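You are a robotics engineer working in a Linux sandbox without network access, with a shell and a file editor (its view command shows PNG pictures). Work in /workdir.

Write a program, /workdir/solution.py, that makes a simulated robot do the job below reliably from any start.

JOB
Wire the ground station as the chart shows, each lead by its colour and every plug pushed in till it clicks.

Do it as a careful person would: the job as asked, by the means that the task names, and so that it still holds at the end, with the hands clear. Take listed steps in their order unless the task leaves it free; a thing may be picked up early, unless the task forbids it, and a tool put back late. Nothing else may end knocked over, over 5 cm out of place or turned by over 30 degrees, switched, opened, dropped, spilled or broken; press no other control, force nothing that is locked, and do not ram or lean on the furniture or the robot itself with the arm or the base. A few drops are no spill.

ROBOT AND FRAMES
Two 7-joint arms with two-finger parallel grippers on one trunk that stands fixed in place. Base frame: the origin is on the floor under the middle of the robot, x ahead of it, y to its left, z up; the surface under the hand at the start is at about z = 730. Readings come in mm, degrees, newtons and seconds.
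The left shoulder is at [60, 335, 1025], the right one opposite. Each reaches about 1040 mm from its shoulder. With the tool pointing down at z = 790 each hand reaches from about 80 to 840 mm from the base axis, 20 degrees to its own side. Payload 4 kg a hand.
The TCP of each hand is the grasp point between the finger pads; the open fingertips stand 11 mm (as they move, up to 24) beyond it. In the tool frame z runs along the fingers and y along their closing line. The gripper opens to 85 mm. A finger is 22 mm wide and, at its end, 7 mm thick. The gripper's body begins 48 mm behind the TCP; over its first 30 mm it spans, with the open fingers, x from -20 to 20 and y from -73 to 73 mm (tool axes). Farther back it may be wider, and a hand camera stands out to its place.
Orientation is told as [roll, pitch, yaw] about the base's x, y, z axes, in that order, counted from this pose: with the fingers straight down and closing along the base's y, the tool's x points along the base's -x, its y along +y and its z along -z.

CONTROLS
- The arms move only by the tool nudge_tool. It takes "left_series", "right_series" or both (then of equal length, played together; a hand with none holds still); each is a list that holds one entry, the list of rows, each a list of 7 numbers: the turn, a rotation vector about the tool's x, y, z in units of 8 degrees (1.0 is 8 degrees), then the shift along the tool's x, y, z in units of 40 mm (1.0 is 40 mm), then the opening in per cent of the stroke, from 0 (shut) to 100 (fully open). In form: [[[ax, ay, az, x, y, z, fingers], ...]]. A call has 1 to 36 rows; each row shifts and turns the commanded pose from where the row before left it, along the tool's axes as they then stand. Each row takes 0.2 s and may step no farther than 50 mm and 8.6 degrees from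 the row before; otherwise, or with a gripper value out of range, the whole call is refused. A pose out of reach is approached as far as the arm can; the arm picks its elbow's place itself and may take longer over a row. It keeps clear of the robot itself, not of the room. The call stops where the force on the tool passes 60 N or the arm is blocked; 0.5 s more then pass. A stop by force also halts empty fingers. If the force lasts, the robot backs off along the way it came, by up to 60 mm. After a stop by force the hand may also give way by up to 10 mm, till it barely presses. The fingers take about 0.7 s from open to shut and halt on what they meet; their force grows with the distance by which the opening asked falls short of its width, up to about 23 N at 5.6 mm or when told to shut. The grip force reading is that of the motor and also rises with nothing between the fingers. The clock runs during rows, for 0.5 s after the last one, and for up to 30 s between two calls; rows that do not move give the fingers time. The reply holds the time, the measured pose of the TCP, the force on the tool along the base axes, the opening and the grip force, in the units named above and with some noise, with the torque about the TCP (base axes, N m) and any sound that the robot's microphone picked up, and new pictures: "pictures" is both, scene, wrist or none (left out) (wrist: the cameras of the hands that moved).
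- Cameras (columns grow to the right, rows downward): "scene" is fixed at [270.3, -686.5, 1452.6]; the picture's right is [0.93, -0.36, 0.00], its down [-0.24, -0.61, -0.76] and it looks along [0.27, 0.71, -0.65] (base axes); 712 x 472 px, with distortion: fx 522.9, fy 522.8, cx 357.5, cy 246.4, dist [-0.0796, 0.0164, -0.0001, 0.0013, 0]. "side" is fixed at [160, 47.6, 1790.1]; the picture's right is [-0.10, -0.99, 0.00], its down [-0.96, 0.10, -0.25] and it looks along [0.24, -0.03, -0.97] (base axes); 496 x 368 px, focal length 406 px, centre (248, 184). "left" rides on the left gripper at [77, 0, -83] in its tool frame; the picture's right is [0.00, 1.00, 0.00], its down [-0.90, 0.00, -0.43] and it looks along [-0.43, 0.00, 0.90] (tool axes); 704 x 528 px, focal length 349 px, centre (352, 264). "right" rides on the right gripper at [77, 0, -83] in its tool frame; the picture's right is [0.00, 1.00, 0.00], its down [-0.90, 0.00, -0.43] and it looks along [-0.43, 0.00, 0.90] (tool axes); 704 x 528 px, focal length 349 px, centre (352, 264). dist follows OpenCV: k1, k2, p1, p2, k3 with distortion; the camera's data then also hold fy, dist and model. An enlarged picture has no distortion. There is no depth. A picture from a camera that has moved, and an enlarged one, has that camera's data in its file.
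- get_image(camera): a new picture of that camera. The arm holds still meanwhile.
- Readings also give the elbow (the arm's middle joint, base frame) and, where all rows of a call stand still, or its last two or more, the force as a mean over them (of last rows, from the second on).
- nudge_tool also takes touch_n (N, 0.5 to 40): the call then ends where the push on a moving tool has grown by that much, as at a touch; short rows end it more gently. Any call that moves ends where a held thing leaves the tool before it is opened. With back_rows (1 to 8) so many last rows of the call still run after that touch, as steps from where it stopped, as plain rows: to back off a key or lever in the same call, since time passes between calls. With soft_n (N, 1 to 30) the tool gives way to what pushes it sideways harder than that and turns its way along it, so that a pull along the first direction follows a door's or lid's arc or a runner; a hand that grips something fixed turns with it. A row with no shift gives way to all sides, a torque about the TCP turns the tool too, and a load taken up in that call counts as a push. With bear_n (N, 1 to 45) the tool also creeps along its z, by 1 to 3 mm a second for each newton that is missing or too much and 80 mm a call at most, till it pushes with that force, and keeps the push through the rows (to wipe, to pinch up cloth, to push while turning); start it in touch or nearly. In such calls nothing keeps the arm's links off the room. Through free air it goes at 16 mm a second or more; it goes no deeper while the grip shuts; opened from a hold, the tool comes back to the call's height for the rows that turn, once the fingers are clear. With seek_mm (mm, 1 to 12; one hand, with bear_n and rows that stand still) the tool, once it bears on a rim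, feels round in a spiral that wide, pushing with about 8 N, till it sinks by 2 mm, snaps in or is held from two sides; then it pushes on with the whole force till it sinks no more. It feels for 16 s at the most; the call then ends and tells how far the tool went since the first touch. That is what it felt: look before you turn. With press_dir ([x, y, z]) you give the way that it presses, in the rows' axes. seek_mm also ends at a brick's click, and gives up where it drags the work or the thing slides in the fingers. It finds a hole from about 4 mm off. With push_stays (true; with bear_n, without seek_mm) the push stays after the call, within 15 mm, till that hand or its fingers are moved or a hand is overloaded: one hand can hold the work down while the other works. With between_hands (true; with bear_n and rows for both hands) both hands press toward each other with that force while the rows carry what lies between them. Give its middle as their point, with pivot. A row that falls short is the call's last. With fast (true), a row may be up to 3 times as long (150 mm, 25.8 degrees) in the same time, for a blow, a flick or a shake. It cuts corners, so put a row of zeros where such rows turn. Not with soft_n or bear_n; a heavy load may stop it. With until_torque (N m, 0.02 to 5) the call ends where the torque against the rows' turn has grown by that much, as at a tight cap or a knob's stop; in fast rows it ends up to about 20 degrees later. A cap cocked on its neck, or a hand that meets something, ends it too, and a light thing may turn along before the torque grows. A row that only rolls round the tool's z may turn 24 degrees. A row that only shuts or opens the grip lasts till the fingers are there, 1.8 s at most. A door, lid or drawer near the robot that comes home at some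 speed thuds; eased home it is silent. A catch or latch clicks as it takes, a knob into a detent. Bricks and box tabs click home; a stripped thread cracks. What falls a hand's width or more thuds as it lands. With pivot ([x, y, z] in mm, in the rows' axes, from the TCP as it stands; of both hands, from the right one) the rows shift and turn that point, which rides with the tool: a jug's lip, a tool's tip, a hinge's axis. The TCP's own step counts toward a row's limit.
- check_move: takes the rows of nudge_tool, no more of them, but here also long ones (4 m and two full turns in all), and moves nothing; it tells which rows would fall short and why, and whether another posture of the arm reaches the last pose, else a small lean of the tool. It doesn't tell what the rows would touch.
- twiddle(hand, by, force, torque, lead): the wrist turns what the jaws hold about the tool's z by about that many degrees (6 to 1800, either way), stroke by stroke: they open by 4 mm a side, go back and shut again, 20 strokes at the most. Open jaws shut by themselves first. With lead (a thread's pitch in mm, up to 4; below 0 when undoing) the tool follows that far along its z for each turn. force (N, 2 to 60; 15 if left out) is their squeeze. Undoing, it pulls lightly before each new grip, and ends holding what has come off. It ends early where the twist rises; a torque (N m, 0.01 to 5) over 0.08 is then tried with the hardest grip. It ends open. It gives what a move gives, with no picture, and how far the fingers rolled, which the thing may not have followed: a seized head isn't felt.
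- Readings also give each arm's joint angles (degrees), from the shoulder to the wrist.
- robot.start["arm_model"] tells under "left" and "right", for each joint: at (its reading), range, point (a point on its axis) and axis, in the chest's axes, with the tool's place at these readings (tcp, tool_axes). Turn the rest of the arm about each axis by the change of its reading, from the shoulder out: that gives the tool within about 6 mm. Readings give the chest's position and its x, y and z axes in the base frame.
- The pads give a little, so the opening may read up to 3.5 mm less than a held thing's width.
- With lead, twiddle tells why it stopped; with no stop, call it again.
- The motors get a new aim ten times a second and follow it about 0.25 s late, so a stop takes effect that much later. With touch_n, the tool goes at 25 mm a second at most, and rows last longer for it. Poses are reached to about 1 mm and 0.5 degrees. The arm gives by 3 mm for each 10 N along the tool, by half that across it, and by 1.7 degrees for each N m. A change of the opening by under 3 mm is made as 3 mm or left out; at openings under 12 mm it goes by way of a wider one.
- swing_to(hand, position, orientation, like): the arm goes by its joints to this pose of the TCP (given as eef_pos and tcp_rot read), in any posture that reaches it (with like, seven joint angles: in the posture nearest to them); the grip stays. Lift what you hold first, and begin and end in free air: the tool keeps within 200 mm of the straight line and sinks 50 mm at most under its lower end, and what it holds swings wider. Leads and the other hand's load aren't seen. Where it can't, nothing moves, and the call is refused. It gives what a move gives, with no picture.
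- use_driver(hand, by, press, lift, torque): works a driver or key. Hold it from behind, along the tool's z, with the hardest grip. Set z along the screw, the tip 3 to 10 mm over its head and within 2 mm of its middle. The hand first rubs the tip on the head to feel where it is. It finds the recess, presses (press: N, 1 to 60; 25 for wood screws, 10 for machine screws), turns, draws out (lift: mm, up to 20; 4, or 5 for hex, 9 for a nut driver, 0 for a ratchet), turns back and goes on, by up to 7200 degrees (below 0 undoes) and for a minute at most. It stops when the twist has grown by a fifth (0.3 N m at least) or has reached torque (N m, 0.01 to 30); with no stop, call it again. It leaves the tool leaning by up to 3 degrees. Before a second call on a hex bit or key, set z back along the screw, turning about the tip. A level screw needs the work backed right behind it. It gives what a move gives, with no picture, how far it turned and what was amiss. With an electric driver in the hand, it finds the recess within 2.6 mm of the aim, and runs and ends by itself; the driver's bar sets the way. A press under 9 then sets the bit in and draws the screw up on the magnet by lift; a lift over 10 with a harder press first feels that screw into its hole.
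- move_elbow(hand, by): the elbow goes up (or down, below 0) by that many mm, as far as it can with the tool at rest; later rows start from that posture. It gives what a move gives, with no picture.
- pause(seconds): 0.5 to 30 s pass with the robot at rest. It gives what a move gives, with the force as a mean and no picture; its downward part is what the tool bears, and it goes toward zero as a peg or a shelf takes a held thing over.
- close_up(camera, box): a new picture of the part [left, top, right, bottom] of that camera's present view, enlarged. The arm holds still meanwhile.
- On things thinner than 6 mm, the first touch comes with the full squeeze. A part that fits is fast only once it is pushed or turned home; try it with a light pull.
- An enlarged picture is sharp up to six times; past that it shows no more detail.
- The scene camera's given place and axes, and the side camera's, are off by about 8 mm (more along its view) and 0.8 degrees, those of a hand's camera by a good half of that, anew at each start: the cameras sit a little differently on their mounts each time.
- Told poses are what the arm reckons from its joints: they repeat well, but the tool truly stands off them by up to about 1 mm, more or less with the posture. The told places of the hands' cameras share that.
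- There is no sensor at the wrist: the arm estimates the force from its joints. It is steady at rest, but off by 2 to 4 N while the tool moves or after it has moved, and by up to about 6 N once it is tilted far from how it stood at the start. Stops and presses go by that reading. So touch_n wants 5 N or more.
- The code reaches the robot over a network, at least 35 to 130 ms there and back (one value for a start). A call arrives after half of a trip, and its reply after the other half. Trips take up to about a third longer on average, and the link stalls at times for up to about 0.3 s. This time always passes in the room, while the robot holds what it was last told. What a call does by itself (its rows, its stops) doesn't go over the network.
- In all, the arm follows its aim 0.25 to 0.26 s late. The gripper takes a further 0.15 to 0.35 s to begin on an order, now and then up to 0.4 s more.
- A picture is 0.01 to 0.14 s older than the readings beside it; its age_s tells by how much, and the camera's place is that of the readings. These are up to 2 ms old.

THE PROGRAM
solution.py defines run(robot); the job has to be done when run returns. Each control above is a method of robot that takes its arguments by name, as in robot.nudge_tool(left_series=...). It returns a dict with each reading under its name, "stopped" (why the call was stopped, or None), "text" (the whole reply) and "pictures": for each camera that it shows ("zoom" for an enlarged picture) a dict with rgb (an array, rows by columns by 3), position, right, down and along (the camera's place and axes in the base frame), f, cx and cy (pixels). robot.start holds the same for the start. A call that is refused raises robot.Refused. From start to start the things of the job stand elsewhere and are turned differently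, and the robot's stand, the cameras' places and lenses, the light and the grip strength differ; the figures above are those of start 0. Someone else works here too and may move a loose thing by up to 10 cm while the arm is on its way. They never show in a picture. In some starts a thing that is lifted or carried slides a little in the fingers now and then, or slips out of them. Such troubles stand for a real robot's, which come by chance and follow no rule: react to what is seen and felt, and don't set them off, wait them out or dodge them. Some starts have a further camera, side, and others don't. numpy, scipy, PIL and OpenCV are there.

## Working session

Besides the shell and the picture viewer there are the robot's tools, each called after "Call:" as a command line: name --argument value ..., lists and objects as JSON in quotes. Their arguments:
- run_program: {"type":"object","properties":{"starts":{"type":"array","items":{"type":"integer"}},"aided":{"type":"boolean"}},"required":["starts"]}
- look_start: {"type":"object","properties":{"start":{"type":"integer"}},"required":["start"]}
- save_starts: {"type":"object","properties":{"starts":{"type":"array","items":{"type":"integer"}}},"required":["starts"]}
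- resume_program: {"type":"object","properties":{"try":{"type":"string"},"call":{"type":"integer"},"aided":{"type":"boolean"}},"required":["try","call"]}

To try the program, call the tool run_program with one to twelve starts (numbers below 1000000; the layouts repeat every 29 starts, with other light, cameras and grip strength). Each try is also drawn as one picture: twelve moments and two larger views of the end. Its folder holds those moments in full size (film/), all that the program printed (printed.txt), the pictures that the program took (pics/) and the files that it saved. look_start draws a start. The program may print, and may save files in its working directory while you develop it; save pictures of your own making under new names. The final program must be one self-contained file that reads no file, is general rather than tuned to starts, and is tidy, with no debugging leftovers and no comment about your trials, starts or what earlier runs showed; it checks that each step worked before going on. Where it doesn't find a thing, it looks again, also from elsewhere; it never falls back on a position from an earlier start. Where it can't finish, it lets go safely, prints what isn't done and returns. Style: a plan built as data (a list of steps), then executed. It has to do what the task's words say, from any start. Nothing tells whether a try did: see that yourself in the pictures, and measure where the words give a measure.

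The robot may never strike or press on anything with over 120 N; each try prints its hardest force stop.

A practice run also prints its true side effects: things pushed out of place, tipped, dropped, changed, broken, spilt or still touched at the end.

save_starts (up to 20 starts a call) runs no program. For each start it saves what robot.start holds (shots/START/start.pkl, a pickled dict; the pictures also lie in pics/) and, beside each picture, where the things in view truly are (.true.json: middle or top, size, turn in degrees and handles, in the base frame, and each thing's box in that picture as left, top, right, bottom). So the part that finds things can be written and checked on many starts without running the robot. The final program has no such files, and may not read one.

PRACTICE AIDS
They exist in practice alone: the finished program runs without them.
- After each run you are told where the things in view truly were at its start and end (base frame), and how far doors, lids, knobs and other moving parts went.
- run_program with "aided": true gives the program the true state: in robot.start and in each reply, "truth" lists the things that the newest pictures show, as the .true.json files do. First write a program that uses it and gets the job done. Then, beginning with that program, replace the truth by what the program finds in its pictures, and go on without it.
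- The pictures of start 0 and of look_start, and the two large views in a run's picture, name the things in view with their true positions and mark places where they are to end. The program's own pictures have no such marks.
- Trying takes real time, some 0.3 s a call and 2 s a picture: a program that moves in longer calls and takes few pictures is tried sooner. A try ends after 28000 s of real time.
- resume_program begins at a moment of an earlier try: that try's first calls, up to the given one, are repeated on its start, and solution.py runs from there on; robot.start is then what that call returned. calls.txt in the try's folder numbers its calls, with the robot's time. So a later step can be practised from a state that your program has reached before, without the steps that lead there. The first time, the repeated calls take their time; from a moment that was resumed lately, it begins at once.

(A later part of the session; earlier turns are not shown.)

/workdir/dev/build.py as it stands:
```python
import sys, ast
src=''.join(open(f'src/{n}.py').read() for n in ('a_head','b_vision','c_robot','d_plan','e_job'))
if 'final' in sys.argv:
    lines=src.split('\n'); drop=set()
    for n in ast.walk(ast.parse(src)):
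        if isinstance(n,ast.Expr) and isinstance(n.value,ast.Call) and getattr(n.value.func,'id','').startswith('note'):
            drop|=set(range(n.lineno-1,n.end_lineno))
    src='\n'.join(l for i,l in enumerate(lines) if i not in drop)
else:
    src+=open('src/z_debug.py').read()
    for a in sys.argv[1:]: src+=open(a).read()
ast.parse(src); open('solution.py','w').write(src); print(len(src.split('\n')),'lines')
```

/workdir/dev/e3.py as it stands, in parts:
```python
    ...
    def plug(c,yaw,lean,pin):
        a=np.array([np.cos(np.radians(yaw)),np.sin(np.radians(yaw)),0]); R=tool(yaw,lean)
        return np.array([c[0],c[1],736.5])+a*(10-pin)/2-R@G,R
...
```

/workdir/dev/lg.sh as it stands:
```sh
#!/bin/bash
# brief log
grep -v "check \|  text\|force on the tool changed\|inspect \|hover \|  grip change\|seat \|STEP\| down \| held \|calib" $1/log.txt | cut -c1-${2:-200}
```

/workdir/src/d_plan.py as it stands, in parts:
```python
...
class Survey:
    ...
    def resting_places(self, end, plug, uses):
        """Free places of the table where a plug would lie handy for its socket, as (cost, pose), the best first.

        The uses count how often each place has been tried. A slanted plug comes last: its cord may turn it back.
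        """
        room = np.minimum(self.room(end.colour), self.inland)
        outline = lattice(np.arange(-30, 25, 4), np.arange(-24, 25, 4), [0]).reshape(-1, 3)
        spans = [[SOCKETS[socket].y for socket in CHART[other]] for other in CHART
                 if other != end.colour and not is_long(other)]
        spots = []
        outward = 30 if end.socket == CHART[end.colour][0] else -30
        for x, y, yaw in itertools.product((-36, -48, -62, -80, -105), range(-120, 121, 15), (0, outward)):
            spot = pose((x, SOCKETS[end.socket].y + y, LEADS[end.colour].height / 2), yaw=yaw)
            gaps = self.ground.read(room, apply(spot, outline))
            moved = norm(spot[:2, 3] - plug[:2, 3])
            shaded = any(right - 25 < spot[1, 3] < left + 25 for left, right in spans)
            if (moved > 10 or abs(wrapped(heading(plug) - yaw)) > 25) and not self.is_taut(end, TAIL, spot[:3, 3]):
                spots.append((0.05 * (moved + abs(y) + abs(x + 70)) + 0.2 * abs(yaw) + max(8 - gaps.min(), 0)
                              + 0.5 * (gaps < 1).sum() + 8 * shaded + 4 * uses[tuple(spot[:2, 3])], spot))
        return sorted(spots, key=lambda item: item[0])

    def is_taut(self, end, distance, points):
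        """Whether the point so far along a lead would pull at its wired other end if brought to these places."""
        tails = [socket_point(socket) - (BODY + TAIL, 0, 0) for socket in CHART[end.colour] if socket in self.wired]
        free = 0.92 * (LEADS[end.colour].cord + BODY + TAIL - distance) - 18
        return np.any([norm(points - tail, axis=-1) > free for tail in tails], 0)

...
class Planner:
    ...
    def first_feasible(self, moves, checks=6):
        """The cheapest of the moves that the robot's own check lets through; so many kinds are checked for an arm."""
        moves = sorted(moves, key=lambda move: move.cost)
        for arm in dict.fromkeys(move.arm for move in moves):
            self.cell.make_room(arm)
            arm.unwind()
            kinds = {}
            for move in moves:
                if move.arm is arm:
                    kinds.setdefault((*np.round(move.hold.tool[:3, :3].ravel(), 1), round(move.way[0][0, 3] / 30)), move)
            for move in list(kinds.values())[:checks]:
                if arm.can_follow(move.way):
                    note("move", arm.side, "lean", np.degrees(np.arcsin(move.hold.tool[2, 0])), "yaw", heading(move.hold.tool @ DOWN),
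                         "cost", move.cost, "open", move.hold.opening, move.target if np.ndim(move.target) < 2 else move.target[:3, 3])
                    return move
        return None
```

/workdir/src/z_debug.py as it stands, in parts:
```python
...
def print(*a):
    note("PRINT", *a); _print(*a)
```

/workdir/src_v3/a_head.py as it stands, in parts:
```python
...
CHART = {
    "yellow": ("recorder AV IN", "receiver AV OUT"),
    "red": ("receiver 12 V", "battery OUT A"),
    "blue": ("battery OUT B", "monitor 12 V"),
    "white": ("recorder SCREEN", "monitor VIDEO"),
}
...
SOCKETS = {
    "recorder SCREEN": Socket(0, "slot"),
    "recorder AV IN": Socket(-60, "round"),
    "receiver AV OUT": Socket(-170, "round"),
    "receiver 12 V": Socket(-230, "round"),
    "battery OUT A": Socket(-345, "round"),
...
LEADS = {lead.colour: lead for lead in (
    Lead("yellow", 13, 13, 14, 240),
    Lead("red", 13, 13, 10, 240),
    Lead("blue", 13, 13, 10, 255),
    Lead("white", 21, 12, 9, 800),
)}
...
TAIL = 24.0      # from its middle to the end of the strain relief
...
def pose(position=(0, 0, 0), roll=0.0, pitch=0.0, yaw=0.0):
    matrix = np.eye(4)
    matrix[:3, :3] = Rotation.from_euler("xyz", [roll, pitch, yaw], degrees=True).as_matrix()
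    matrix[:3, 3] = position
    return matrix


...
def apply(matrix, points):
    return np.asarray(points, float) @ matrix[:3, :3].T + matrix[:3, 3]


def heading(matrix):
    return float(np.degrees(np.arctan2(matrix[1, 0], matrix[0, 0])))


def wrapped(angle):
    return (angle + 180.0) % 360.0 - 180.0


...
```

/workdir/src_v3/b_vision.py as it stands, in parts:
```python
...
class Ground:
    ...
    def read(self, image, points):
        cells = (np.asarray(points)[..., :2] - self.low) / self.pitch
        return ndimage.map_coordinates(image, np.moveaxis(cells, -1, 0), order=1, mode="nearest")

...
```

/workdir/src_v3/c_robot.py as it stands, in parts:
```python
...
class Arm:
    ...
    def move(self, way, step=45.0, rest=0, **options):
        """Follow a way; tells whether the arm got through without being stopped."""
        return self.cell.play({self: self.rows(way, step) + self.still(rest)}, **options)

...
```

```bash
cd /workdir; dev/lg.sh runs/020_start48 170 | grep -v "places\|touch \|snap" | head -120
```

```text
[ 18    14] frame [624.6 250.4 730.2] -0.00
[ 33    36] ends [('y', ' AV IN', 17, {}), ('y', 'AV OUT', 18, {}), ('r', 'r 12 V', 418, {'y': 188, 'w': 38}), ('r', ' OUT A', 226, {'y': 128, 'w': 47}), ('b', ' OUT B', 
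[ 36    47] move right lean -30.00 yaw -6.28 cost 6.35 open 34 None
[ 48    73] press 20 [ 0.4 -0.1 -0.4] [-18.6  -2.1   1.5]
[ 49    75] WIRED monitor VIDEO True
[ 53    82] gap monitor VIDEO -0.75 [611.0, -360.0, 770.0]
[ 68   102] ends [('y', ' AV IN', 8, {}), ('y', 'AV OUT', 9, {}), ('r', 'r 12 V', 231, {'y': 190, 'w': 69}), ('r', ' OUT A', 236, {'y': 124, 'w': 65}), ('b', ' OUT B', 21
[ 71   109] move left lean -25.00 yaw 17.13 cost -1.25 open 26 None
[ 83   136] press 20 [ 4.7 -0.1 -1.4] [-6.5  2.5  3. ]
[ 84   137] press 24 [ 2.7  0.2 -1.9] [-28.4   4.6   8.4]
[ 85   139] press 28 [ 2.6  0.2 -2. ] [-30.7   4.8   9. ]
[ 86   141] WIRED recorder AV IN False
[ 90   148] gap recorder AV IN 3.50 [609.0, 190.0, 770.0]
[ 91   148] move left lean -25.00 yaw 0.00 cost -1.25 open 26 None
[ 97   158] regrip 13.20
[ 98   161] push [4.3 0.  1.2] [-28.3   4.1   5.4] 12.80
[103   169] gap recorder AV IN -1.00 [613.0, 190.0, 770.0]
[118   189] ends [('y', 'AV OUT', 1, {}), ('r', 'r 12 V', 236, {'y': 135, 'w': 66}), ('r', ' OUT A', 230, {'y': 179, 'w': 62}), ('b', ' OUT B', 216, {'w': 37}), ('b', 'r 
[121   196] move left lean -25.00 yaw -38.14 cost -1.25 open 26 None
[133   222] press 20 [ 4.5 -0.2 -1.7] [-19.1   5.    5.2]
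[134   224] press 24 [ 2.6 -0.  -2. ] [-27.5   6.9   6.6]
[135   226] press 28 [ 2.1 -0.  -2. ] [-31.7   6.8   6.7]
[136   228] WIRED receiver AV OUT False
[140   235] gap receiver AV OUT 0.25 [611.0, 80.0, 770.0]
[141   235] move left lean -25.00 yaw 0.00 cost -1.25 open 26 None
[147   245] regrip 13.20
[148   248] push [ 1.6 -0.1  0. ] [-23.    3.    2.8] 12.80
[153   257] gap receiver AV OUT -1.50 [613.0, 80.0, 770.0]
[168   275] ends [('r', 'r 12 V', 130, {'y': 86, 'w': 66}), ('r', ' OUT A', 128, {'y': 230, 'w': 63}), ('b', ' OUT B', 216, {'w': 38}), ('b', 'r 12 V', 19, {'w': 282}), (
[172   287] move right lean -30.00 yaw -28.36 cost 6.35 open 26 None
[184   313] press 20 [ 0.7 -0.4 -0.8] [-13.6   0.3   3.9]
[185   315] WIRED monitor 12 V True
[189   321] gap monitor 12 V -0.75 [611.0, -290.0, 770.0]
[204   340] ends [('r', 'r 12 V', 130, {'y': 87, 'w': 68}), ('r', ' OUT A', 128, {'y': 231, 'w': 56}), ('b', ' OUT B', 12, {'w': 46}), ('w', 'SCREEN', 250, {'b': 219})] -
[207   348] move right lean -25.00 yaw 0.00 cost -1.25 open 26 None
[208   348] move right lean -25.00 yaw 0.00 cost -1.25 open 26 None
[209   348] move right lean -25.00 yaw 0.00 cost -1.25 open 26 None
[210   348] move right lean 0.00 yaw 39.56 cost 24.62 open 26 [ -80.  -405.     6.5]
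[233   391] ends [('r', 'r 12 V', 130, {'y': 86, 'w': 56}), ('r', ' OUT A', 324, {'y': 231, 'w': 38}), ('b', ' OUT B', 12, {'w': 55}), ('w', 'SCREEN', 250, {'b': 218})] -
[236   399] move right lean -25.00 yaw 24.93 cost -1.25 open 26 None
[248   422] press 20 [ 0.2 -0.3 -0.7] [-16.1  -1.4   2.7]
[249   424] WIRED battery OUT B True
[253   431] gap battery OUT B -1.75 [611.0, -155.0, 770.0]
[268   449] ends [('r', 'r 12 V', 130, {'y': 88, 'w': 52}), ('r', ' OUT A', 387, {'y': 231, 'w': 7}), ('w', 'SCREEN', 250, {'b': 212})] -> receiver 12 V
[270   455] move left lean 0.00 yaw 47.04 cost 23.07 open 22 [ -75.  -129.9    0. ]
[274   463] pinch at [ 0.5  0.  -1.2]
[277   467] pinched 2.30
[278   473] pulled 2.30 [ -74.8 -130.4   -0.9]
[286   485] ends [('r', 'r 12 V', 217, {'w': 39}), ('r', ' OUT A', 278, {'w': 9}), ('w', 'SCREEN', -3, {})] -> recorder SCREEN
[289   490] move left lean -30.00 yaw 27.50 cost 4.55 open 34 None
[301   515] press 20 [ 0.6  0.2 -1. ] [-18.1   3.    6.6]
[302   516] WIRED recorder SCREEN True
[306   522] gap recorder SCREEN -0.25 [610.0, 250.0, 770.0]
[312   528] ends [('r', 'r 12 V', 101, {'w': 38}), ('r', ' OUT A', -1, {'w': 267})] -> battery OUT A
[316   538] move right lean -25.00 yaw 0.00 cost -1.25 open 26 None
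[317   538] move right lean -25.00 yaw 0.00 cost -1.25 open 26 None
[318   538] move right lean -25.00 yaw 0.00 cost -1.25 open 26 None
[319   538] move right lean 0.00 yaw 40.43 cost 32.56 open 26 [ -48.  -345.     6.5]
[333   569] ends [('r', 'r 12 V', 161, {'w': 23}), ('r', ' OUT A', 0, {'w': 297})] -> battery OUT A
[336   574] move right lean -25.00 yaw 4.12 cost -1.25 open 26 None
[346   595] press 20 [ 0.2 -0.3 -0.5] [-15.2  -0.9   4.2]
[347   597] WIRED battery OUT A True
[351   603] gap battery OUT A -1.25 [611.0, -95.0, 770.0]
[357   608] ends [('r', 'r 12 V', 152, {'w': 24})] -> receiver 12 V
[359   615] move right lean 0.00 yaw 67.00 cost 15.69 open 22 [-37.5 -65.    0. ]
[363   625] pinch at [ 0.2  0.5 -1. ]
[366   628] pinched 3.10
[367   632] pulled 3.10 [-37.4 -64.8   0. ]
[375   642] ends [('r', 'r 12 V', -8, {})] -> receiver 12 V
[378   647] move right lean -25.00 yaw 84.27 cost 1.56 open 26 None
[390   676] press 20 [-0.6 -0.3 -0.6] [-12.3  -2.3   0.5]
[391   678] WIRED receiver 12 V True
[395   686] gap receiver 12 V -1.50 [611.0, 20.0, 770.0]
[397   688] gap recorder SCREEN 0.50 [610.0, 250.0, 770.0]
[398   688] move left lean -25.00 yaw 0.00 cost -1.25 open 34 None
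[404   698] regrip 21.20
[405   701] push [ 0.7 -0.5  0.2] [-2.9  0.8  1.1] 20.80
[409   707] gap recorder SCREEN -0.50 [610.0, 250.0, 770.0]
[411   709] gap recorder AV IN -1.25 [613.0, 190.0, 770.0]
[413   710] gap receiver AV OUT -1.50 [613.0, 80.0, 770.0]
[415   712] gap receiver 12 V -1.25 [611.0, 20.0, 770.0]
[417   717] gap battery OUT A -1.25 [611.0, -95.0, 770.0]
[419   718] gap battery OUT B -1.25 [611.0, -155.0, 770.0]
[421   720] gap monitor 12 V -1.00 [611.0, -290.0, 770.0]
[423   722] gap monitor VIDEO -0.25 [611.0, -360.0, 770.0]
[424   724] PRINT All leads are wired.
[424   724] cpu 97.28
```

```bash
cd /workdir && grep -n -B14 -A12 "did not get where\|do not hold" runs/020_start43/log.txt | grep -v "  text" | cut -c1-230 | head -90
```

```text
111-[181   312] ends [('w', 'SCREEN', 6, {}), ('w', ' VIDEO', 4, {})] -> monitor VIDEO
112-[183   318] inspect white [-167.3 -574.     7.4] [  0.6   0.2 -21.3] score 1.00 share 0.68 err [ 0.  -0.9 -2. ] -0 tilt 90
113-[183   318] places [(0.0, 18.0, 0.0, 34.0, 0.0, 0.0), (1.8, 15.0, 0.0, 34.0, 0.0, 0.0)]
114-[184   318] check right every row is in reach
115-[184   318] move right lean -30.00 yaw -30.00 cost 16.52 open 34 None
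116-[185   318] check right every row is in reach
117-[185   318] move right lean -30.00 yaw -30.00 cost 12.53 open 34 None
118-[186   318] check right every row is in reach
119-[186   318] move right lean -30.00 yaw 0.00 cost 13.68 open 34 None
120-[187   318] check right every row is in reach
121-[187   318] move right lean -10.00 yaw -21.26 cost 21.57 open 34 [ -48. -700.    6.]
122-[190   346] hover white [-167.7 -573.7    9.9] [-12.3   3.  -20.7] score 0.00 share 0.79 err [-0.4 -0.6  0.6] 0 tilt 90
123-[192   350] down [ 0.1 -0.5  0.2] 23.90 43.90
124-[193   353]   reply stopped in row 5 (right hand): the held thing left the tool; the commanded pose is now the measured one 
125:[195   357] PRINT wire_next_plug: the right hand did not get where it was sent
126-[195   357] STEP wire_next_plug
127-[201   363] ends [('w', 'SCREEN', 6, {}), ('w', ' VIDEO', 4, {})] -> recorder SCREEN
128-[203   367] inspect white [-185.    29.5    7.1] [-0.5  0.3 27.7] score 1.00 share 0.60 err [ 0.4  0.1 -2.2] -0 tilt 90
129-[203   367] places [(0.0, 18.0, 0.0, 34.0, 0.0, 0.0), (1.8, 15.0, 0.0, 34.0, 0.0, 0.0)]
130-[205   372] check right every row is in reach
131-[205   372] move right lean -25.00 yaw 27.68 cost 6.54 open 34 None
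132-[208   379] hover white [-184.9   30.1   11.8] [ 7.4  6.3 28.3] score 0.00 share 0.53 err [0.6 0.7 2.5] 0 tilt 90
133-[210   384] down [0.1 0.1 0.1] 24.40 43.50
134:[213   389] PRINT wire_next_plug: the fingers do not hold the white plug
135-[213   389] STEP wire_next_plug
136-[219   397] ends [('w', 'SCREEN', 6, {}), ('w', ' VIDEO', 4, {})] -> monitor VIDEO
137-[221   403] inspect white [-169.5 -579.     7.4] [ -0.1   0.1 -24.7] score 1.00 share 0.66 err [ 0.9  0.  -2.9] 0 tilt 90
138-[221   403] places [(0.0, 18.0, 0.0, 34.0, 0.0, 0.0), (1.8, 15.0, 0.0, 34.0, 0.0, 0.0)]
139-[222   403] check right every row is in reach
140-[222   403] move right lean -30.00 yaw -30.00 cost 16.52 open 34 None
141-[223   403] check right every row is in reach
142-[223   403] move right lean -30.00 yaw -30.00 cost 12.53 open 34 None
143-[224   403] check right every row is in reach
144-[224   403] move right lean -30.00 yaw 0.00 cost 13.68 open 34 None
145-[225   403] check right every row is in reach
146-[225   403] move right lean -10.00 yaw -24.70 cost 22.68 open 34 [ -48. -700.    6.]
```

```bash
cd /workdir && sed -n 146,230p runs/020_start43/log.txt | grep -v "  text\|check \|seat " | cut -c1-200; echo; grep -n -B12 -A25 "slipped" runs/020_start35/log.txt | grep -v "  text\|check \|seat " | cut -c1-200; ls runs/020_start43 | grep white
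```

```text
[225   403] move right lean -10.00 yaw -24.70 cost 22.68 open 34 [ -48. -700.    6.]
[228   429] hover white [-169.9 -579.6   11.5] [ -7.2   1.9 -25.2] score 0.00 share 0.65 err [ 0.4 -0.5  1.2] -0 tilt 90
[230   433] down [-0.4  0.6 -0. ] 23.90 43.50
[239   456] ends [('w', 'SCREEN', 5, {}), ('w', ' VIDEO', 6, {})] -> monitor VIDEO
[241   462] inspect white [ -47.5 -700.5    6.8] [ -0.1   0.5 -10.6] score 0.97 share 0.87 err [-0.  -1.3  1.4] 1 tilt 90
[241   462] places [(0.0, 18.0, 0.0, 34.0, 0.0, 0.0), (1.8, 15.0, 0.0, 34.0, 0.0, 0.0)]
[242   462] move right lean -28.00 yaw -10.56 cost 14.22 open 34 None
[245   468] hover white [ -47.6 -700.5    5.5] [ -1.6  -1.  -10.6] score 0.00 share 0.94 err [-0.2 -1.4  0.2] 0 tilt 90
[247   472] down [-0.3 -0.2  0.5] 20.80 43.80
[249   480] held white [ -37.  -609.7   27.6] [ 0.1 -1.2  0.2] score 0.00 share 0.65 err [ 0.3 -0.6  0.2] 0 tilt 89
[249   480]   grip change [-0.1 -0.   0.1] [ 0.1 -1.  -0.2] socket [ 0.  -0.9 -0.5]
[253   486]   reply stopped in row 6 (right hand): the force on the tool changed by as much as was asked; the commanded pose now l 
[253   486] touch [ 7.6 -0.  -0.1] [ 0.4 -2.2  1.5]
[254   487]   reply  snap
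[254   487] press 20 [ 0.4 -0.3 -0.6] [-13.1  -2.1   2.6]
[255   489] WIRED monitor VIDEO True
[259   496] gap monitor VIDEO -0.25 [511.0, -360.0, 770.0]
[259   496] STEP wire_next_plug
[265   502] ends [('w', 'SCREEN', -3, {})] -> recorder SCREEN
[267   506] inspect white [-201.9   15.9    7.4] [ 0.1  0.6 50.5] score 0.95 share 0.87 err [ 0.7 -0.6  2.1] -0 tilt 90
[267   506] places [(0.0, 18.0, 0.0, 34.0, 0.0, 0.0), (1.8, 15.0, 0.0, 34.0, 0.0, 0.0)]
[268   506] move left lean -25.00 yaw 50.55 cost 4.29 open 34 None
[271   514] hover white [-202.2   16.2    6.2] [ 0.4 -1.3 50.6] score 0.00 share 0.97 err [ 0.4 -0.3  0.9] -0 tilt 90
[273   518] down [-0.1 -0.3 -0.3] 20.80 43.90
[275   529] held white [-35.8  -0.5  28.1] [-0.2 -1.3 -0.1] score 0.00 share 0.82 err [ 0.7 -0.4 -0.2] 0 tilt 89
[275   529]   grip change [ 0.9  0.1 -0.7] [-0.3 -1.3  0.3] socket [ 0.  -0.3 -0.2]
[279   534]   reply stopped in row 8 (left hand): the force on the tool changed by as much as was asked; the commanded pose now li 
[279   534] touch [ 6.5  0.3 -0.5] [-0.1 -1.3 -0.3]
[280   536]   reply  snap
[280   536] press 20 [-0.8 -0.1 -1.1] [-18.5   0.2   5. ]
[281   538] WIRED recorder SCREEN True
[285   544] gap recorder SCREEN -1.00 [510.0, 250.0, 771.0]
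[285   544] STEP check_socket recorder SCREEN
[285   544] STEP check_socket recorder AV IN
[287   546] gap recorder AV IN -1.25 [513.0, 190.0, 770.0]
[287   546] STEP check_socket receiver AV OUT
[289   547] gap receiver AV OUT -1.25 [513.0, 80.0, 770.0]
[289   547] STEP check_socket receiver 12 V
[291   549] gap receiver 12 V -1.00 [511.0, 20.0, 770.0]
[291   549] STEP check_socket battery OUT A
[293   553] gap battery OUT A -1.75 [511.0, -95.0, 771.0]
[293   553] STEP check_socket battery OUT B
[295   554] gap battery OUT B -1.00 [511.0, -155.0, 770.0]
[295   554] STEP check_socket monitor 12 V
[297   556] gap monitor 12 V -1.00 [511.0, -290.0, 770.0]
[297   556] STEP check_socket monitor VIDEO
[299   558] gap monitor VIDEO -0.50 [511.0, -360.0, 770.0]
[299   558] STEP check_socket recorder SCREEN
[299   558] STEP check_socket recorder AV IN
[299   558] STEP check_socket receiver AV OUT
[299   558] STEP check_socket receiver 12 V
[299   558] STEP check_socket battery OUT A
[299   558] STEP check_socket battery OUT B
[299   558] STEP check_socket monitor 12 V
[299   558] STEP check_socket monitor VIDEO
[299   558] STEP park
[300   560] PRINT All leads are wired.
[300   560] cpu 105.86

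108-[173   300] gap battery OUT B -1.25 [611.0, -5.0, 770.0]
109-[173   300] STEP wire_next_plug
110-[179   305] ends [('w', 'SCREEN', 6, {}), ('w', ' VIDEO', 4, {})] -> monitor VIDEO
111-[181   311] inspect white [-162.6 -568.8    6.9] [  0.7   0.3 -29. ] score 1.00 share 0.55 err [-1.1 -0.1 -1. ] -1 tilt 90
112-[181   311] places [(0.0, 18.0, 0.0, 34.0, 0.0, 0.0), (1.8, 15.0, 0.0, 34.0, 0.0, 0.0)]
114-[182   311] move right lean -30.00 yaw -28.99 cost 6.35 open 34 None
115-[185   318] hover white [-161.8 -568.9    9.7] [-11.7  -0.1 -28.3] score 0.00 share 0.93 err [-0.2 -0.2  1.8] -0 tilt 90
116-[187   322] down [-0.3  0.9  0.3] 21.60 39.90
117-[189   332] held white [ -37.8 -610.1   25.1] [-0.5 -0.  -0.3] score 0.00 share 0.33 err [-2.4  2.1  2.2] 2 tilt 90
118-[189   332]   grip change [-1.4  0.7 -0.1] [-0.8  0.1 -0. ] socket [0.  0.7 1. ]
119:[192   338] PRINT wire_next_plug: the white plug has slipped in the fingers
120-[192   338] STEP wire_next_plug
121-[198   344] ends [('w', 'SCREEN', 6, {}), ('w', ' VIDEO', 5, {})] -> recorder SCREEN
122-[200   349] inspect white [-172.3   43.2    7.2] [-0.1  0.6 27.9] score 0.96 share 0.87 err [-0.6  0.5  1.3] -0 tilt 90
123-[200   349] places [(0.0, 18.0, 0.0, 34.0, 0.0, 0.0), (1.8, 15.0, 0.0, 34.0, 0.0, 0.0)]
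125-[201   349] move left lean -16.00 yaw 27.89 cost 1.31 open 34 None
126-[204   356] hover white [-172.3   42.9    6.4] [-0.1 -0.8 27.8] score 0.00 share 0.97 err [-0.6  0.2  0.4] -0 tilt 90
127-[206   360] down [0.5 1.3 0.8] 20.80 40.10
128-[208   370] held white [-36.5  -0.7  31.7] [ 0.1 -2.9 -0.1] score 0.00 share 0.78 err [ 1.   0.5 -0.3] -0 tilt 89
129-[208   370]   grip change [ 0.6  0.3 -0.8] [ 0.  -2.7  0.1] socket [ 0.   0.1 -0. ]
130-[211   374]   reply stopped in row 4 (left hand): the force on the tool changed by as much as was asked; the commanded pose now li 
131-[211   374] touch [ 8.9 -0.  -1. ] [-0.4 -2.   4.5]
132-[212   376] press 20 [ 3.2 -0.7 -1.7] [-20.8  -0.3   7.6]
133-[213   378] press 24 [ 0.9 -0.8 -1.6] [-25.2  -0.1   7.9]
134-[214   379]   reply  snap
135-[214   379] press 28 [-0.9 -0.9 -1.5] [-30.8   0.2   8.4]
136-[215   381] WIRED recorder SCREEN True
138-[219   388] gap recorder SCREEN -0.75 [610.0, 400.0, 771.0]
139-[219   388] STEP wire_next_plug
140-[225   395] ends [('w', ' VIDEO', -3, {})] -> monitor VIDEO
141-[227   399] inspect white [ -56.1 -611.1    7.7] [-0.   0.3 -4.3] score 0.98 share 1.00 err [-0.8  0.3  1.7] -0 tilt 90
142-[227   399] places [(0.0, 18.0, 0.0, 34.0, 0.0, 0.0), (1.8, 15.0, 0.0, 34.0, 0.0, 0.0)]
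144-[228   399] move right lean -30.00 yaw -4.35 cost 6.35 open 34 None
d026_183_inspect_white.jpg
d027_190_hover_white.jpg
d029_203_inspect_white.jpg
d030_208_hover_white.jpg
d032_221_inspect_white.jpg
d033_228_hover_white.jpg
d035_241_inspect_white.jpg
d036_245_hover_white.jpg
d037_249_held_white.jpg
d039_267_inspect_white.jpg
d040_271_hover_white.jpg
d041_275_held_white.jpg
```

```bash
cd /workdir && for s in 61 30 29; do echo; grep "inspect white\|move .* open 34 \[\|WIRED monitor V\|PRINT\|pulled" runs/020_start$s/log.txt | cut -c1-140; done; grep -B3 -A6 "could not swing" runs/020_start44/log.txt | cut -c1-200; grep -h "WIRED" runs/020_*/log.txt | awk '{print $NF}' | sort | uniq -c
```

```text
[136   248] inspect white [-60.5   7.4   7.6] [-0.   0.5 -2.6] score 0.99 share 0.86 err [-0.8 -0.7  2.5] 0 tilt 90
[160   288] inspect white [ -89.2 -622.     8. ] [ 0.3  0.3 -2.1] score 1.00 share 1.00 err [-0.8 -1.1  2.8] -0 tilt 90
[185   294] move right lean -10.00 yaw -2.11 cost 4.34 open 34 [ -62. -595.    6.]
[201   340] inspect white [ -61.7 -595.8    7.9] [0.3 0.4 5.4] score 1.00 share 1.00 err [-0.4 -0.9  2.7] -1 tilt 90
[222   346] move right lean -10.00 yaw 5.37 cost 3.44 open 34 [ -62. -580.    6.]
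[292   504] inspect white [ -58.2 -582.9    7.9] [ 0.3  0.3 21.8] score 1.00 share 1.00 err [-0.9 -0.2  2.7] -0 tilt 90
[311   511] move right lean -10.00 yaw 21.84 cost 8.33 open 34 [ -62. -595.    6.]
[327   552] inspect white [ -60.2 -596.     8. ] [ 0.5  0.3 10.4] score 0.99 share 1.00 err [ 0.1 -1.2  2.8] -1 tilt 90
[346   559] move right lean -10.00 yaw 10.41 cost 7.86 open 34 [ -62. -610.    6.]
[362   600] inspect white [ -60.6 -610.9    7.6] [ 0.2  0.4 -1. ] score 1.00 share 1.00 err [-0.3 -1.   2.5] 0 tilt 90
[379   630] WIRED monitor VIDEO True
[398   658] PRINT All leads are wired.

[146   238] inspect white [-147.6    8.9    7.6] [-0.2  0.5 16.4] score 0.97 share 0.87 err [-1.3 -0.9  2. ] 1 tilt 90
[175   298] inspect white [-125.6 -619.1    7.4] [-0.2  0.6  5. ] score 0.99 share 0.87 err [-1.1 -0.8  1.8] 0 tilt 90
[179   298] move right lean 0.00 yaw 5.03 cost 10.15 open 34 [ -62. -715.    6.]
[195   355] inspect white [ -61.8 -715.6    7.3] [ -0.2   0.5 -23.7] score 0.96 share 0.87 err [-1.  -0.9  1.8] 0 tilt 90
[210   383] WIRED monitor VIDEO True
[303   540] PRINT All leads are wired.

[ 26    31] inspect white [ -71.  -476.2    7.5] [-0.1  0.4 -1.8] score 0.98 share 0.86 err [ 0.1 -0.5  2.2] 0 tilt 90
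[ 31    41] move right lean -10.00 yaw -1.77 cost 15.38 open 34 [ -62. -595.    6.]
[ 47    78] inspect white [ -62.1 -593.     7.2] [  0.    0.4 -34.4] score 0.99 share 0.89 err [ 0.  -0.1  2. ] -0 tilt 90
[ 61   101] WIRED monitor VIDEO True
[ 99   166] inspect white [-78.6 135.2   7.2] [ 0.3  0.6 45.4] score 0.96 share 0.86 err [-0.2 -0.6  1.9] 0 tilt 90
[217   378] pulled 8.70 [ 19.3 107.7  -0.1]
[236   406] pulled 8.70 [-23.2  38.6   0.2]
[324   538] PRINT All leads are wired.
[204   355] ends [('r', ' OUT A', -8, {}), ('b', ' OUT B', -8, {})] -> battery OUT A
[205   360]   text ['left hand out of reach, approached as far as the arm can: row 6 (row 6: joint 6 at its end (1 is at the shoulder); short by 22.0 mm and 0.0 degrees)']
[206   361]   text ['left hand out of reach, approached as far as the arm can: row 1 (row 1: joint 6 at its end (1 is at the shoulder); short by 22.0 mm and 0.0 degrees)']
[207   361] PRINT the left arm could not swing: it found no way there; nothing moved
[209   362] inspect red [ -51.5 -348.2    6.3] [ -0.1   0.3 -20.3] score 0.99 share 1.00 err [-0.3 -0.7  0.5] -0 tilt 90
[209   362] places [(0.0, 18.0, 0.0, 26.0, 0.0, 0.0), (1.8, 15.0, 0.0, 26.0, 0.0, 0.0)]
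[210   362] check left every row is in reach
[210   362] move left lean -25.00 yaw -20.27 cost -0.13 open 26 None
[213   369] hover red [ -52.  -347.2    7.1] [  1.6   1.1 -19.8] score 0.00 share 0.99 err [-0.8  0.3  1.3] 0 tilt 90
[215   374] down [ 0.6 -0.2  0.4] 13.10 32.20
      4 False
     92 True
```

```bash
cd /workdir && python3 - <<'EOF'
p='src/d_plan.py'; s=open(p).read()
s=s.replace('''        The uses count how often each place has been tried. A slanted plug comes last: its cord may turn it back.
''','''        The uses count how often each place has been tried. A stiff cord turns a plug that is let go, so it is
        best laid in line with the cord that trails behind it.
''')
old=s[s.index("        outward = 30 if end.socket"):s.index("        return sorted(spots, key")]
new='''        outward = 30 if end.socket == CHART[end.colour][0] else -30
        for x, aside in itertools.product((-36, -48, -62, -80, -105), range(-120, 121, 15)):
            y = SOCKETS[end.socket].y + aside
            moved = norm((x, y) - plug[:2, 3])
            shaded = any(right - 25 < y < left + 25 for left, right in spans)
            trailing = np.clip(heading(plug) + 0.3 * (y - plug[1, 3]), -35, 35)
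            for yaw in [trailing] + [yaw for yaw in (0, outward) if abs(yaw - trailing) > 15]:
                spot = pose((x, y, LEADS[end.colour].height / 2), yaw=yaw)
                gaps = self.ground.read(room, apply(spot, outline))
                if (moved > 10 or abs(wrapped(heading(plug) - yaw)) > 25) and not self.is_taut(end, TAIL, spot[:3, 3]):
                    spots.append((0.05 * (moved + abs(aside) + abs(x + 70)) + 0.2 * abs(yaw - trailing) + 8 * shaded
                                  + max(8 - gaps.min(), 0) + 0.5 * (gaps < 1).sum() + 4 * uses[x, y], spot))
'''
s=s.replace(old,new)
s=s.replace('''"cost", move.cost, "open", move.hold.opening, move.target if np.ndim(move.target) < 2 else move.target[:3, 3])''','''"cost", move.cost, "open", move.hold.opening, move.target if np.ndim(move.target) < 2 else (move.target[:3, 3], heading(move.target)))''')
open(p,'w').write(s)
EOF
python3 dev/build.py; python3 - <<'EOF'
from collections import Counter
import numpy as np
c=Counter(); c[tuple(np.array([-62.0,-610.0]))]+=1; print(c[-62,-610])
EOF
```

```text
1644 lines
1
```

Call:
run_program --starts '[90,59,58,72,77,119,64,31,33,34]' --aided true

```text
start 90: the program ran to its end; ended at 685 s after 440 calls; force stops 0; side effects: none; picture: runs/021_start90/film.png
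truly, at the start (base frame, mm): yellow lead middle [343.0, 146.0, 733.0]; yellow plug middle [435.0, 139.0, 736.0], turned -125.0 degrees; yellow plug middle [380.0, 61.0, 736.0], turned -125.0 degrees; red lead middle [320.0, -106.0, 733.0]; red plug middle [365.0, -28.0, 736.0], turned -62.0 degrees; red plug middle [410.0, -112.0, 736.0], turned -62.0 degrees; blue lead middle [241.0, -247.0, 734.0]; blue plug middle [309.0, -182.0, 737.0], turned -79.0 degrees; blue plug middle [327.0, -284.0, 736.0], turned -80.0 degrees; white lead middle [271.0, -56.0, 733.0]; white plug middle [414.0, 258.0, 736.0], turned -93.0 degrees; white plug middle [385.0, -372.0, 736.0], turned -92.0 degrees; wiring chart middle [780.0, 126.0, 863.0], turned -90.0 degrees
truly, at the end (base frame, mm): yellow lead middle [385.0, 135.0, 762.0]; yellow plug middle [463.0, 190.0, 770.0], turned -90.0 degrees; yellow plug middle [463.0, 80.0, 770.0], turned -90.0 degrees; red lead middle [386.0, -38.0, 762.0]; red plug middle [461.0, 20.0, 770.0], turned -90.0 degrees; red plug middle [461.0, -95.0, 770.0], turned -90.0 degrees; blue lead middle [388.0, -222.0, 754.0]; blue plug middle [461.0, -155.0, 770.0], turned -90.0 degrees; blue plug middle [461.0, -290.0, 770.0], turned -90.0 degrees; white lead middle [357.0, -61.0, 742.0]; white plug middle [460.0, 250.0, 770.0], turned -89.0 degrees; white plug middle [460.0, -360.0, 770.0], turned -90.0 degrees
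All leads are wired.

start 59: the program ran to its end; ended at 516 s after 283 calls; force stops 0; side effects: none; picture: runs/021_start59/film.png
truly, at the start (base frame, mm): yellow lead middle [374.0, 80.0, 733.0]; yellow plug middle [426.0, 156.0, 736.0], turned -65.0 degrees; yellow plug middle [466.0, 70.0, 736.0], turned -65.0 degrees; red lead middle [374.0, -67.0, 733.0]; red plug middle [437.0, -2.0, 736.0], turned -75.0 degrees; red plug middle [461.0, -94.0, 736.0], turned -75.0 degrees; blue lead middle [282.0, -197.0, 733.0]; blue plug middle [334.0, -122.0, 736.0], turned -69.0 degrees; blue plug middle [372.0, -203.0, 736.0], turned -59.0 degrees; white lead middle [265.0, -72.0, 708.0]; white plug middle [377.0, 259.0, 736.0], turned -74.0 degrees; white plug middle [400.0, -369.0, 736.0], turned -85.0 degrees
truly, at the end (base frame, mm): yellow lead middle [435.0, 135.0, 763.0]; yellow plug middle [513.0, 190.0, 770.0], turned -90.0 degrees; yellow plug middle [513.0, 80.0, 770.0], turned -90.0 degrees; red lead middle [436.0, -37.0, 763.0]; red plug middle [511.0, 20.0, 770.0], turned -90.0 degrees; red plug middle [511.0, -95.0, 770.0], turned -90.0 degrees; blue lead middle [437.0, -222.0, 755.0]; blue plug middle [511.0, -155.0, 770.0], turned -90.0 degrees; blue plug middle [511.0, -290.0, 770.0], turned -90.0 degrees; white lead middle [400.0, -56.0, 742.0]; white plug middle [510.0, 250.0, 770.0], turned -90.0 degrees; white plug middle [510.0, -360.0, 770.0], turned -89.0 degrees
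All leads are wired.

start 58: the program ran to its end; ended at 678 s after 386 calls; force stops 0; side effects: none; picture: runs/021_start58/film.png
truly, at the start (base frame, mm): yellow lead middle [346.0, 42.0, 733.0]; yellow plug middle [437.0, 58.0, 736.0], turned -111.0 degrees; yellow plug middle [403.0, -30.0, 736.0], turned -111.0 degrees; red lead middle [343.0, -30.0, 734.0]; red plug middle [421.0, 17.0, 736.0], turned -90.0 degrees; red plug middle [419.0, -78.0, 736.0], turned -91.0 degrees; blue lead middle [336.0, -245.0, 733.0]; blue plug middle [392.0, -169.0, 736.0], turned -70.0 degrees; blue plug middle [428.0, -267.0, 736.0], turned -70.0 degrees; white lead middle [323.0, 89.0, 733.0]; white plug middle [457.0, 404.0, 736.0], turned -90.0 degrees; white plug middle [454.0, -226.0, 736.0], turned -92.0 degrees
truly, at the end (base frame, mm): yellow lead middle [435.0, 132.0, 761.0]; yellow plug middle [513.0, 190.0, 770.0], turned -89.0 degrees; yellow plug middle [513.0, 80.0, 770.0], turned -89.0 degrees; red lead middle [436.0, -37.0, 761.0]; red plug middle [510.0, 20.0, 771.0], turned -90.0 degrees; red plug middle [511.0, -95.0, 769.0], turned -90.0 degrees; blue lead middle [435.0, -223.0, 764.0]; blue plug middle [511.0, -155.0, 770.0], turned -90.0 degrees; blue plug middle [511.0, -290.0, 771.0], turned -89.0 degrees; white lead middle [371.0, -38.0, 739.0]; white plug middle [510.0, 251.0, 770.0], turned -91.0 degrees; white plug middle [511.0, -360.0, 770.0], turned -90.0 degrees
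wire_next_plug: the right hand did not get where it was sent
All leads are wired.

start 72: the program ran to its end; ended at 586 s after 319 calls; force stops 0; side effects: none; picture: runs/021_start72/film.png
truly, at the start (base frame, mm): yellow lead middle [349.0, 156.0, 733.0]; yellow plug middle [442.0, 155.0, 736.0], turned -122.0 degrees; yellow plug middle [392.0, 74.0, 736.0], turned -122.0 degrees; red lead middle [341.0, -52.0, 733.0]; red plug middle [409.0, 8.0, 736.0], turned -80.0 degrees; red plug middle [425.0, -86.0, 736.0], turned -80.0 degrees; blue lead middle [303.0, -193.0, 733.0]; blue plug middle [387.0, -149.0, 736.0], turned -96.0 degrees; blue plug middle [376.0, -253.0, 736.0], turned -96.0 degrees; white lead middle [249.0, -28.0, 649.0]; white plug middle [339.0, 279.0, 740.0], turned -62.0 degrees; white plug middle [358.0, -323.0, 740.0], turned -111.0 degrees; wiring chart middle [793.0, -85.0, 863.0], turned -103.0 degrees
truly, at the end (base frame, mm): yellow lead middle [435.0, 135.0, 762.0]; yellow plug middle [513.0, 190.0, 770.0], turned -90.0 degrees; yellow plug middle [513.0, 80.0, 770.0], turned -90.0 degrees; red lead middle [436.0, -37.0, 762.0]; red plug middle [511.0, 20.0, 770.0], turned -90.0 degrees; red plug middle [511.0, -95.0, 770.0], turned -90.0 degrees; blue lead middle [436.0, -223.0, 762.0]; blue plug middle [511.0, -155.0, 770.0], turned -90.0 degrees; blue plug middle [511.0, -290.0, 770.0], turned -89.0 degrees; white lead middle [361.0, -53.0, 740.0]; white plug middle [510.0, 250.0, 770.0], turned -90.0 degrees; white plug middle [511.0, -360.0, 770.0], turned -90.0 degrees
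All leads are wired.

start 77: the program ran to its end; ended at 628 s after 359 calls; force stops 0; side effects: none; picture: runs/021_start77/film.png
truly, at the start (base frame, mm): yellow lead middle [408.0, 79.0, 733.0]; yellow plug middle [470.0, 147.0, 736.0], turned -73.0 degrees; yellow plug middle [498.0, 56.0, 737.0], turned -73.0 degrees; red lead middle [497.0, 75.0, 733.0]; red plug middle [578.0, 115.0, 736.0], turned -95.0 degrees; red plug middle [570.0, 20.0, 736.0], turned -95.0 degrees; blue lead middle [405.0, -170.0, 733.0]; blue plug middle [499.0, -162.0, 736.0], turned -118.0 degrees; blue plug middle [449.0, -254.0, 736.0], turned -118.0 degrees; white lead middle [512.0, 67.0, 734.0]; white plug middle [646.0, 382.0, 736.0], turned -96.0 degrees; white plug middle [576.0, -244.0, 736.0], turned -96.0 degrees
truly, at the end (base frame, mm): yellow lead middle [535.0, 136.0, 762.0]; yellow plug middle [613.0, 190.0, 770.0], turned -90.0 degrees; yellow plug middle [613.0, 80.0, 770.0], turned -90.0 degrees; red lead middle [536.0, -36.0, 761.0]; red plug middle [611.0, 20.0, 770.0], turned -90.0 degrees; red plug middle [611.0, -95.0, 769.0], turned -90.0 degrees; blue lead middle [536.0, -223.0, 759.0]; blue plug middle [611.0, -155.0, 770.0], turned -90.0 degrees; blue plug middle [611.0, -290.0, 770.0], turned -90.0 degrees; white lead middle [505.0, -42.0, 748.0]; white plug middle [610.0, 250.0, 770.0], turned -90.0 degrees; white plug middle [610.0, -360.0, 770.0], turned -90.0 degrees
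All leads are wired.

start 119: the program ran to its end; ended at 645 s after 421 calls; force stops 0; side effects: none; picture: runs/021_start119/film.png
truly, at the start (base frame, mm): yellow lead middle [343.0, 146.0, 733.0]; yellow plug middle [435.0, 139.0, 736.0], turned -125.0 degrees; yellow plug middle [380.0, 61.0, 736.0], turned -125.0 degrees; red lead middle [320.0, -106.0, 733.0]; red plug middle [365.0, -28.0, 736.0], turned -62.0 degrees; red plug middle [410.0, -112.0, 736.0], turned -62.0 degrees; blue lead middle [241.0, -247.0, 734.0]; blue plug middle [309.0, -182.0, 737.0], turned -79.0 degrees; blue plug middle [327.0, -284.0, 736.0], turned -80.0 degrees; white lead middle [271.0, -56.0, 733.0]; white plug middle [414.0, 258.0, 736.0], turned -93.0 degrees; white plug middle [385.0, -372.0, 736.0], turned -92.0 degrees; wiring chart middle [780.0, 126.0, 863.0], turned -90.0 degrees
truly, at the end (base frame, mm): yellow lead middle [385.0, 135.0, 763.0]; yellow plug middle [463.0, 190.0, 770.0], turned -90.0 degrees; yellow plug middle [463.0, 80.0, 770.0], turned -90.0 degrees; red lead middle [386.0, -37.0, 762.0]; red plug middle [461.0, 20.0, 770.0], turned -91.0 degrees; red plug middle [461.0, -95.0, 770.0], turned -90.0 degrees; blue lead middle [388.0, -222.0, 754.0]; blue plug middle [461.0, -155.0, 770.0], turned -90.0 degrees; blue plug middle [461.0, -290.0, 770.0], turned -90.0 degrees; white lead middle [355.0, -61.0, 742.0]; white plug middle [460.0, 250.0, 770.0], turned -90.0 degrees; white plug middle [460.0, -360.0, 770.0], turned -90.0 degrees
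All leads are wired.

start 64: the program ran to its end; ended at 465 s after 284 calls; force stops 0; side effects: none; picture: runs/021_start64/film.png
truly, at the start (base frame, mm): yellow lead middle [446.0, 361.0, 733.0]; yellow plug middle [538.0, 366.0, 736.0], turned -118.0 degrees; yellow plug middle [494.0, 282.0, 736.0], turned -118.0 degrees; red lead middle [494.0, 79.0, 733.0]; red plug middle [528.0, 163.0, 736.0], turned -54.0 degrees; red plug middle [585.0, 86.0, 736.0], turned -54.0 degrees; blue lead middle [445.0, -107.0, 733.0]; blue plug middle [487.0, -23.0, 736.0], turned -59.0 degrees; blue plug middle [540.0, -114.0, 736.0], turned -61.0 degrees; white lead middle [356.0, 141.0, 656.0]; white plug middle [457.0, 440.0, 741.0], turned -67.0 degrees; white plug middle [463.0, -167.0, 740.0], turned -118.0 degrees
truly, at the end (base frame, mm): yellow lead middle [535.0, 285.0, 763.0]; yellow plug middle [613.0, 340.0, 770.0], turned -90.0 degrees; yellow plug middle [613.0, 230.0, 770.0], turned -90.0 degrees; red lead middle [535.0, 113.0, 764.0]; red plug middle [611.0, 170.0, 770.0], turned -90.0 degrees; red plug middle [611.0, 55.0, 770.0], turned -90.0 degrees; blue lead middle [536.0, -72.0, 762.0]; blue plug middle [611.0, -5.0, 770.0], turned -90.0 degrees; blue plug middle [611.0, -140.0, 770.0], turned -90.0 degrees; white lead middle [455.0, 96.0, 740.0]; white plug middle [610.0, 400.0, 771.0], turned -89.0 degrees; white plug middle [610.0, -210.0, 770.0], turned -90.0 degrees
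the left arm could not swing: it found no way there; nothing moved
wire_next_plug: the white plug is rolled in the fingers
All leads are wired.

start 31: the program ran to its end; ended at 452 s after 273 calls; force stops 0; side effects: none; picture: runs/021_start31/film.png
truly, at the start (base frame, mm): yellow lead middle [389.0, 238.0, 733.0]; yellow plug middle [460.0, 297.0, 736.0], turned -81.0 degrees; yellow plug middle [474.0, 203.0, 736.0], turned -82.0 degrees; red lead middle [361.0, 149.0, 733.0]; red plug middle [451.0, 161.0, 736.0], turned -113.0 degrees; red plug middle [412.0, 75.0, 736.0], turned -114.0 degrees; blue lead middle [367.0, -73.0, 733.0]; blue plug middle [459.0, -51.0, 736.0], turned -111.0 degrees; blue plug middle [422.0, -150.0, 736.0], turned -111.0 degrees; white lead middle [299.0, 35.0, 732.0]; white plug middle [446.0, 343.0, 736.0], turned -93.0 degrees; white plug middle [413.0, -286.0, 736.0], turned -93.0 degrees
truly, at the end (base frame, mm): yellow lead middle [435.0, 235.0, 762.0]; yellow plug middle [513.0, 290.0, 770.0], turned -90.0 degrees; yellow plug middle [513.0, 180.0, 770.0], turned -90.0 degrees; red lead middle [436.0, 62.0, 761.0]; red plug middle [511.0, 120.0, 770.0], turned -90.0 degrees; red plug middle [511.0, 5.0, 770.0], turned -90.0 degrees; blue lead middle [436.0, -123.0, 762.0]; blue plug middle [511.0, -55.0, 770.0], turned -90.0 degrees; blue plug middle [511.0, -190.0, 770.0], turned -90.0 degrees; white lead middle [357.0, 40.0, 740.0]; white plug middle [510.0, 350.0, 771.0], turned -90.0 degrees; white plug middle [510.0, -260.0, 770.0], turned -90.0 degrees
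All leads are wired.

start 33: the program ran to its end; ended at 427 s after 261 calls; force stops 0; side effects: none; picture: runs/021_start33/film.png
truly, at the start (base frame, mm): yellow lead middle [427.0, 102.0, 733.0]; yellow plug middle [509.0, 146.0, 736.0], turned -93.0 degrees; yellow plug middle [504.0, 51.0, 736.0], turned -93.0 degrees; red lead middle [426.0, -38.0, 733.0]; red plug middle [513.0, -14.0, 736.0], turned -106.0 degrees; red plug middle [487.0, -106.0, 736.0], turned -106.0 degrees; blue lead middle [409.0, -170.0, 733.0]; blue plug middle [504.0, -169.0, 736.0], turned -123.0 degrees; blue plug middle [446.0, -257.0, 736.0], turned -123.0 degrees; white lead middle [321.0, 8.0, 715.0]; white plug middle [503.0, 305.0, 736.0], turned -94.0 degrees; white plug middle [413.0, -318.0, 736.0], turned -98.0 degrees; wiring chart middle [809.0, 11.0, 863.0], turned -96.0 degrees
truly, at the end (base frame, mm): yellow lead middle [485.0, 135.0, 763.0]; yellow plug middle [563.0, 190.0, 770.0], turned -90.0 degrees; yellow plug middle [563.0, 80.0, 770.0], turned -90.0 degrees; red lead middle [486.0, -38.0, 762.0]; red plug middle [561.0, 20.0, 770.0], turned -90.0 degrees; red plug middle [561.0, -95.0, 770.0], turned -90.0 degrees; blue lead middle [486.0, -223.0, 761.0]; blue plug middle [561.0, -155.0, 770.0], turned -90.0 degrees; blue plug middle [561.0, -290.0, 770.0], turned -90.0 degrees; white lead middle [413.0, -41.0, 740.0]; white plug middle [560.0, 250.0, 771.0], turned -90.0 degrees; white plug middle [560.0, -360.0, 770.0], turned -90.0 degrees
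All leads are wired.

start 34: the program ran to its end; ended at 420 s after 255 calls; force stops 0; side effects: none; picture: runs/021_start34/film.png
truly, at the start (base frame, mm): yellow lead middle [432.0, 246.0, 733.0]; yellow plug middle [524.0, 254.0, 736.0], turned -116.0 degrees; yellow plug middle [482.0, 169.0, 736.0], turned -116.0 degrees; red lead middle [383.0, 41.0, 733.0]; red plug middle [430.0, 118.0, 736.0], turned -63.0 degrees; red plug middle [473.0, 33.0, 736.0], turned -63.0 degrees; blue lead middle [440.0, -131.0, 733.0]; blue plug middle [526.0, -91.0, 736.0], turned -99.0 degrees; blue plug middle [509.0, -195.0, 736.0], turned -99.0 degrees; white lead middle [341.0, 20.0, 732.0]; white plug middle [487.0, 328.0, 736.0], turned -93.0 degrees; white plug middle [456.0, -301.0, 736.0], turned -93.0 degrees
truly, at the end (base frame, mm): yellow lead middle [485.0, 235.0, 762.0]; yellow plug middle [563.0, 290.0, 770.0], turned -90.0 degrees; yellow plug middle [563.0, 180.0, 770.0], turned -90.0 degrees; red lead middle [485.0, 62.0, 765.0]; red plug middle [561.0, 120.0, 771.0], turned -90.0 degrees; red plug middle [561.0, 5.0, 770.0], turned -90.0 degrees; blue lead middle [486.0, -122.0, 761.0]; blue plug middle [561.0, -55.0, 770.0], turned -90.0 degrees; blue plug middle [561.0, -190.0, 770.0], turned -90.0 degrees; white lead middle [408.0, 37.0, 740.0]; white plug middle [560.0, 350.0, 771.0], turned -90.0 degrees; white plug middle [560.0, -260.0, 770.0], turned -90.0 degrees
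All leads are wired.
```

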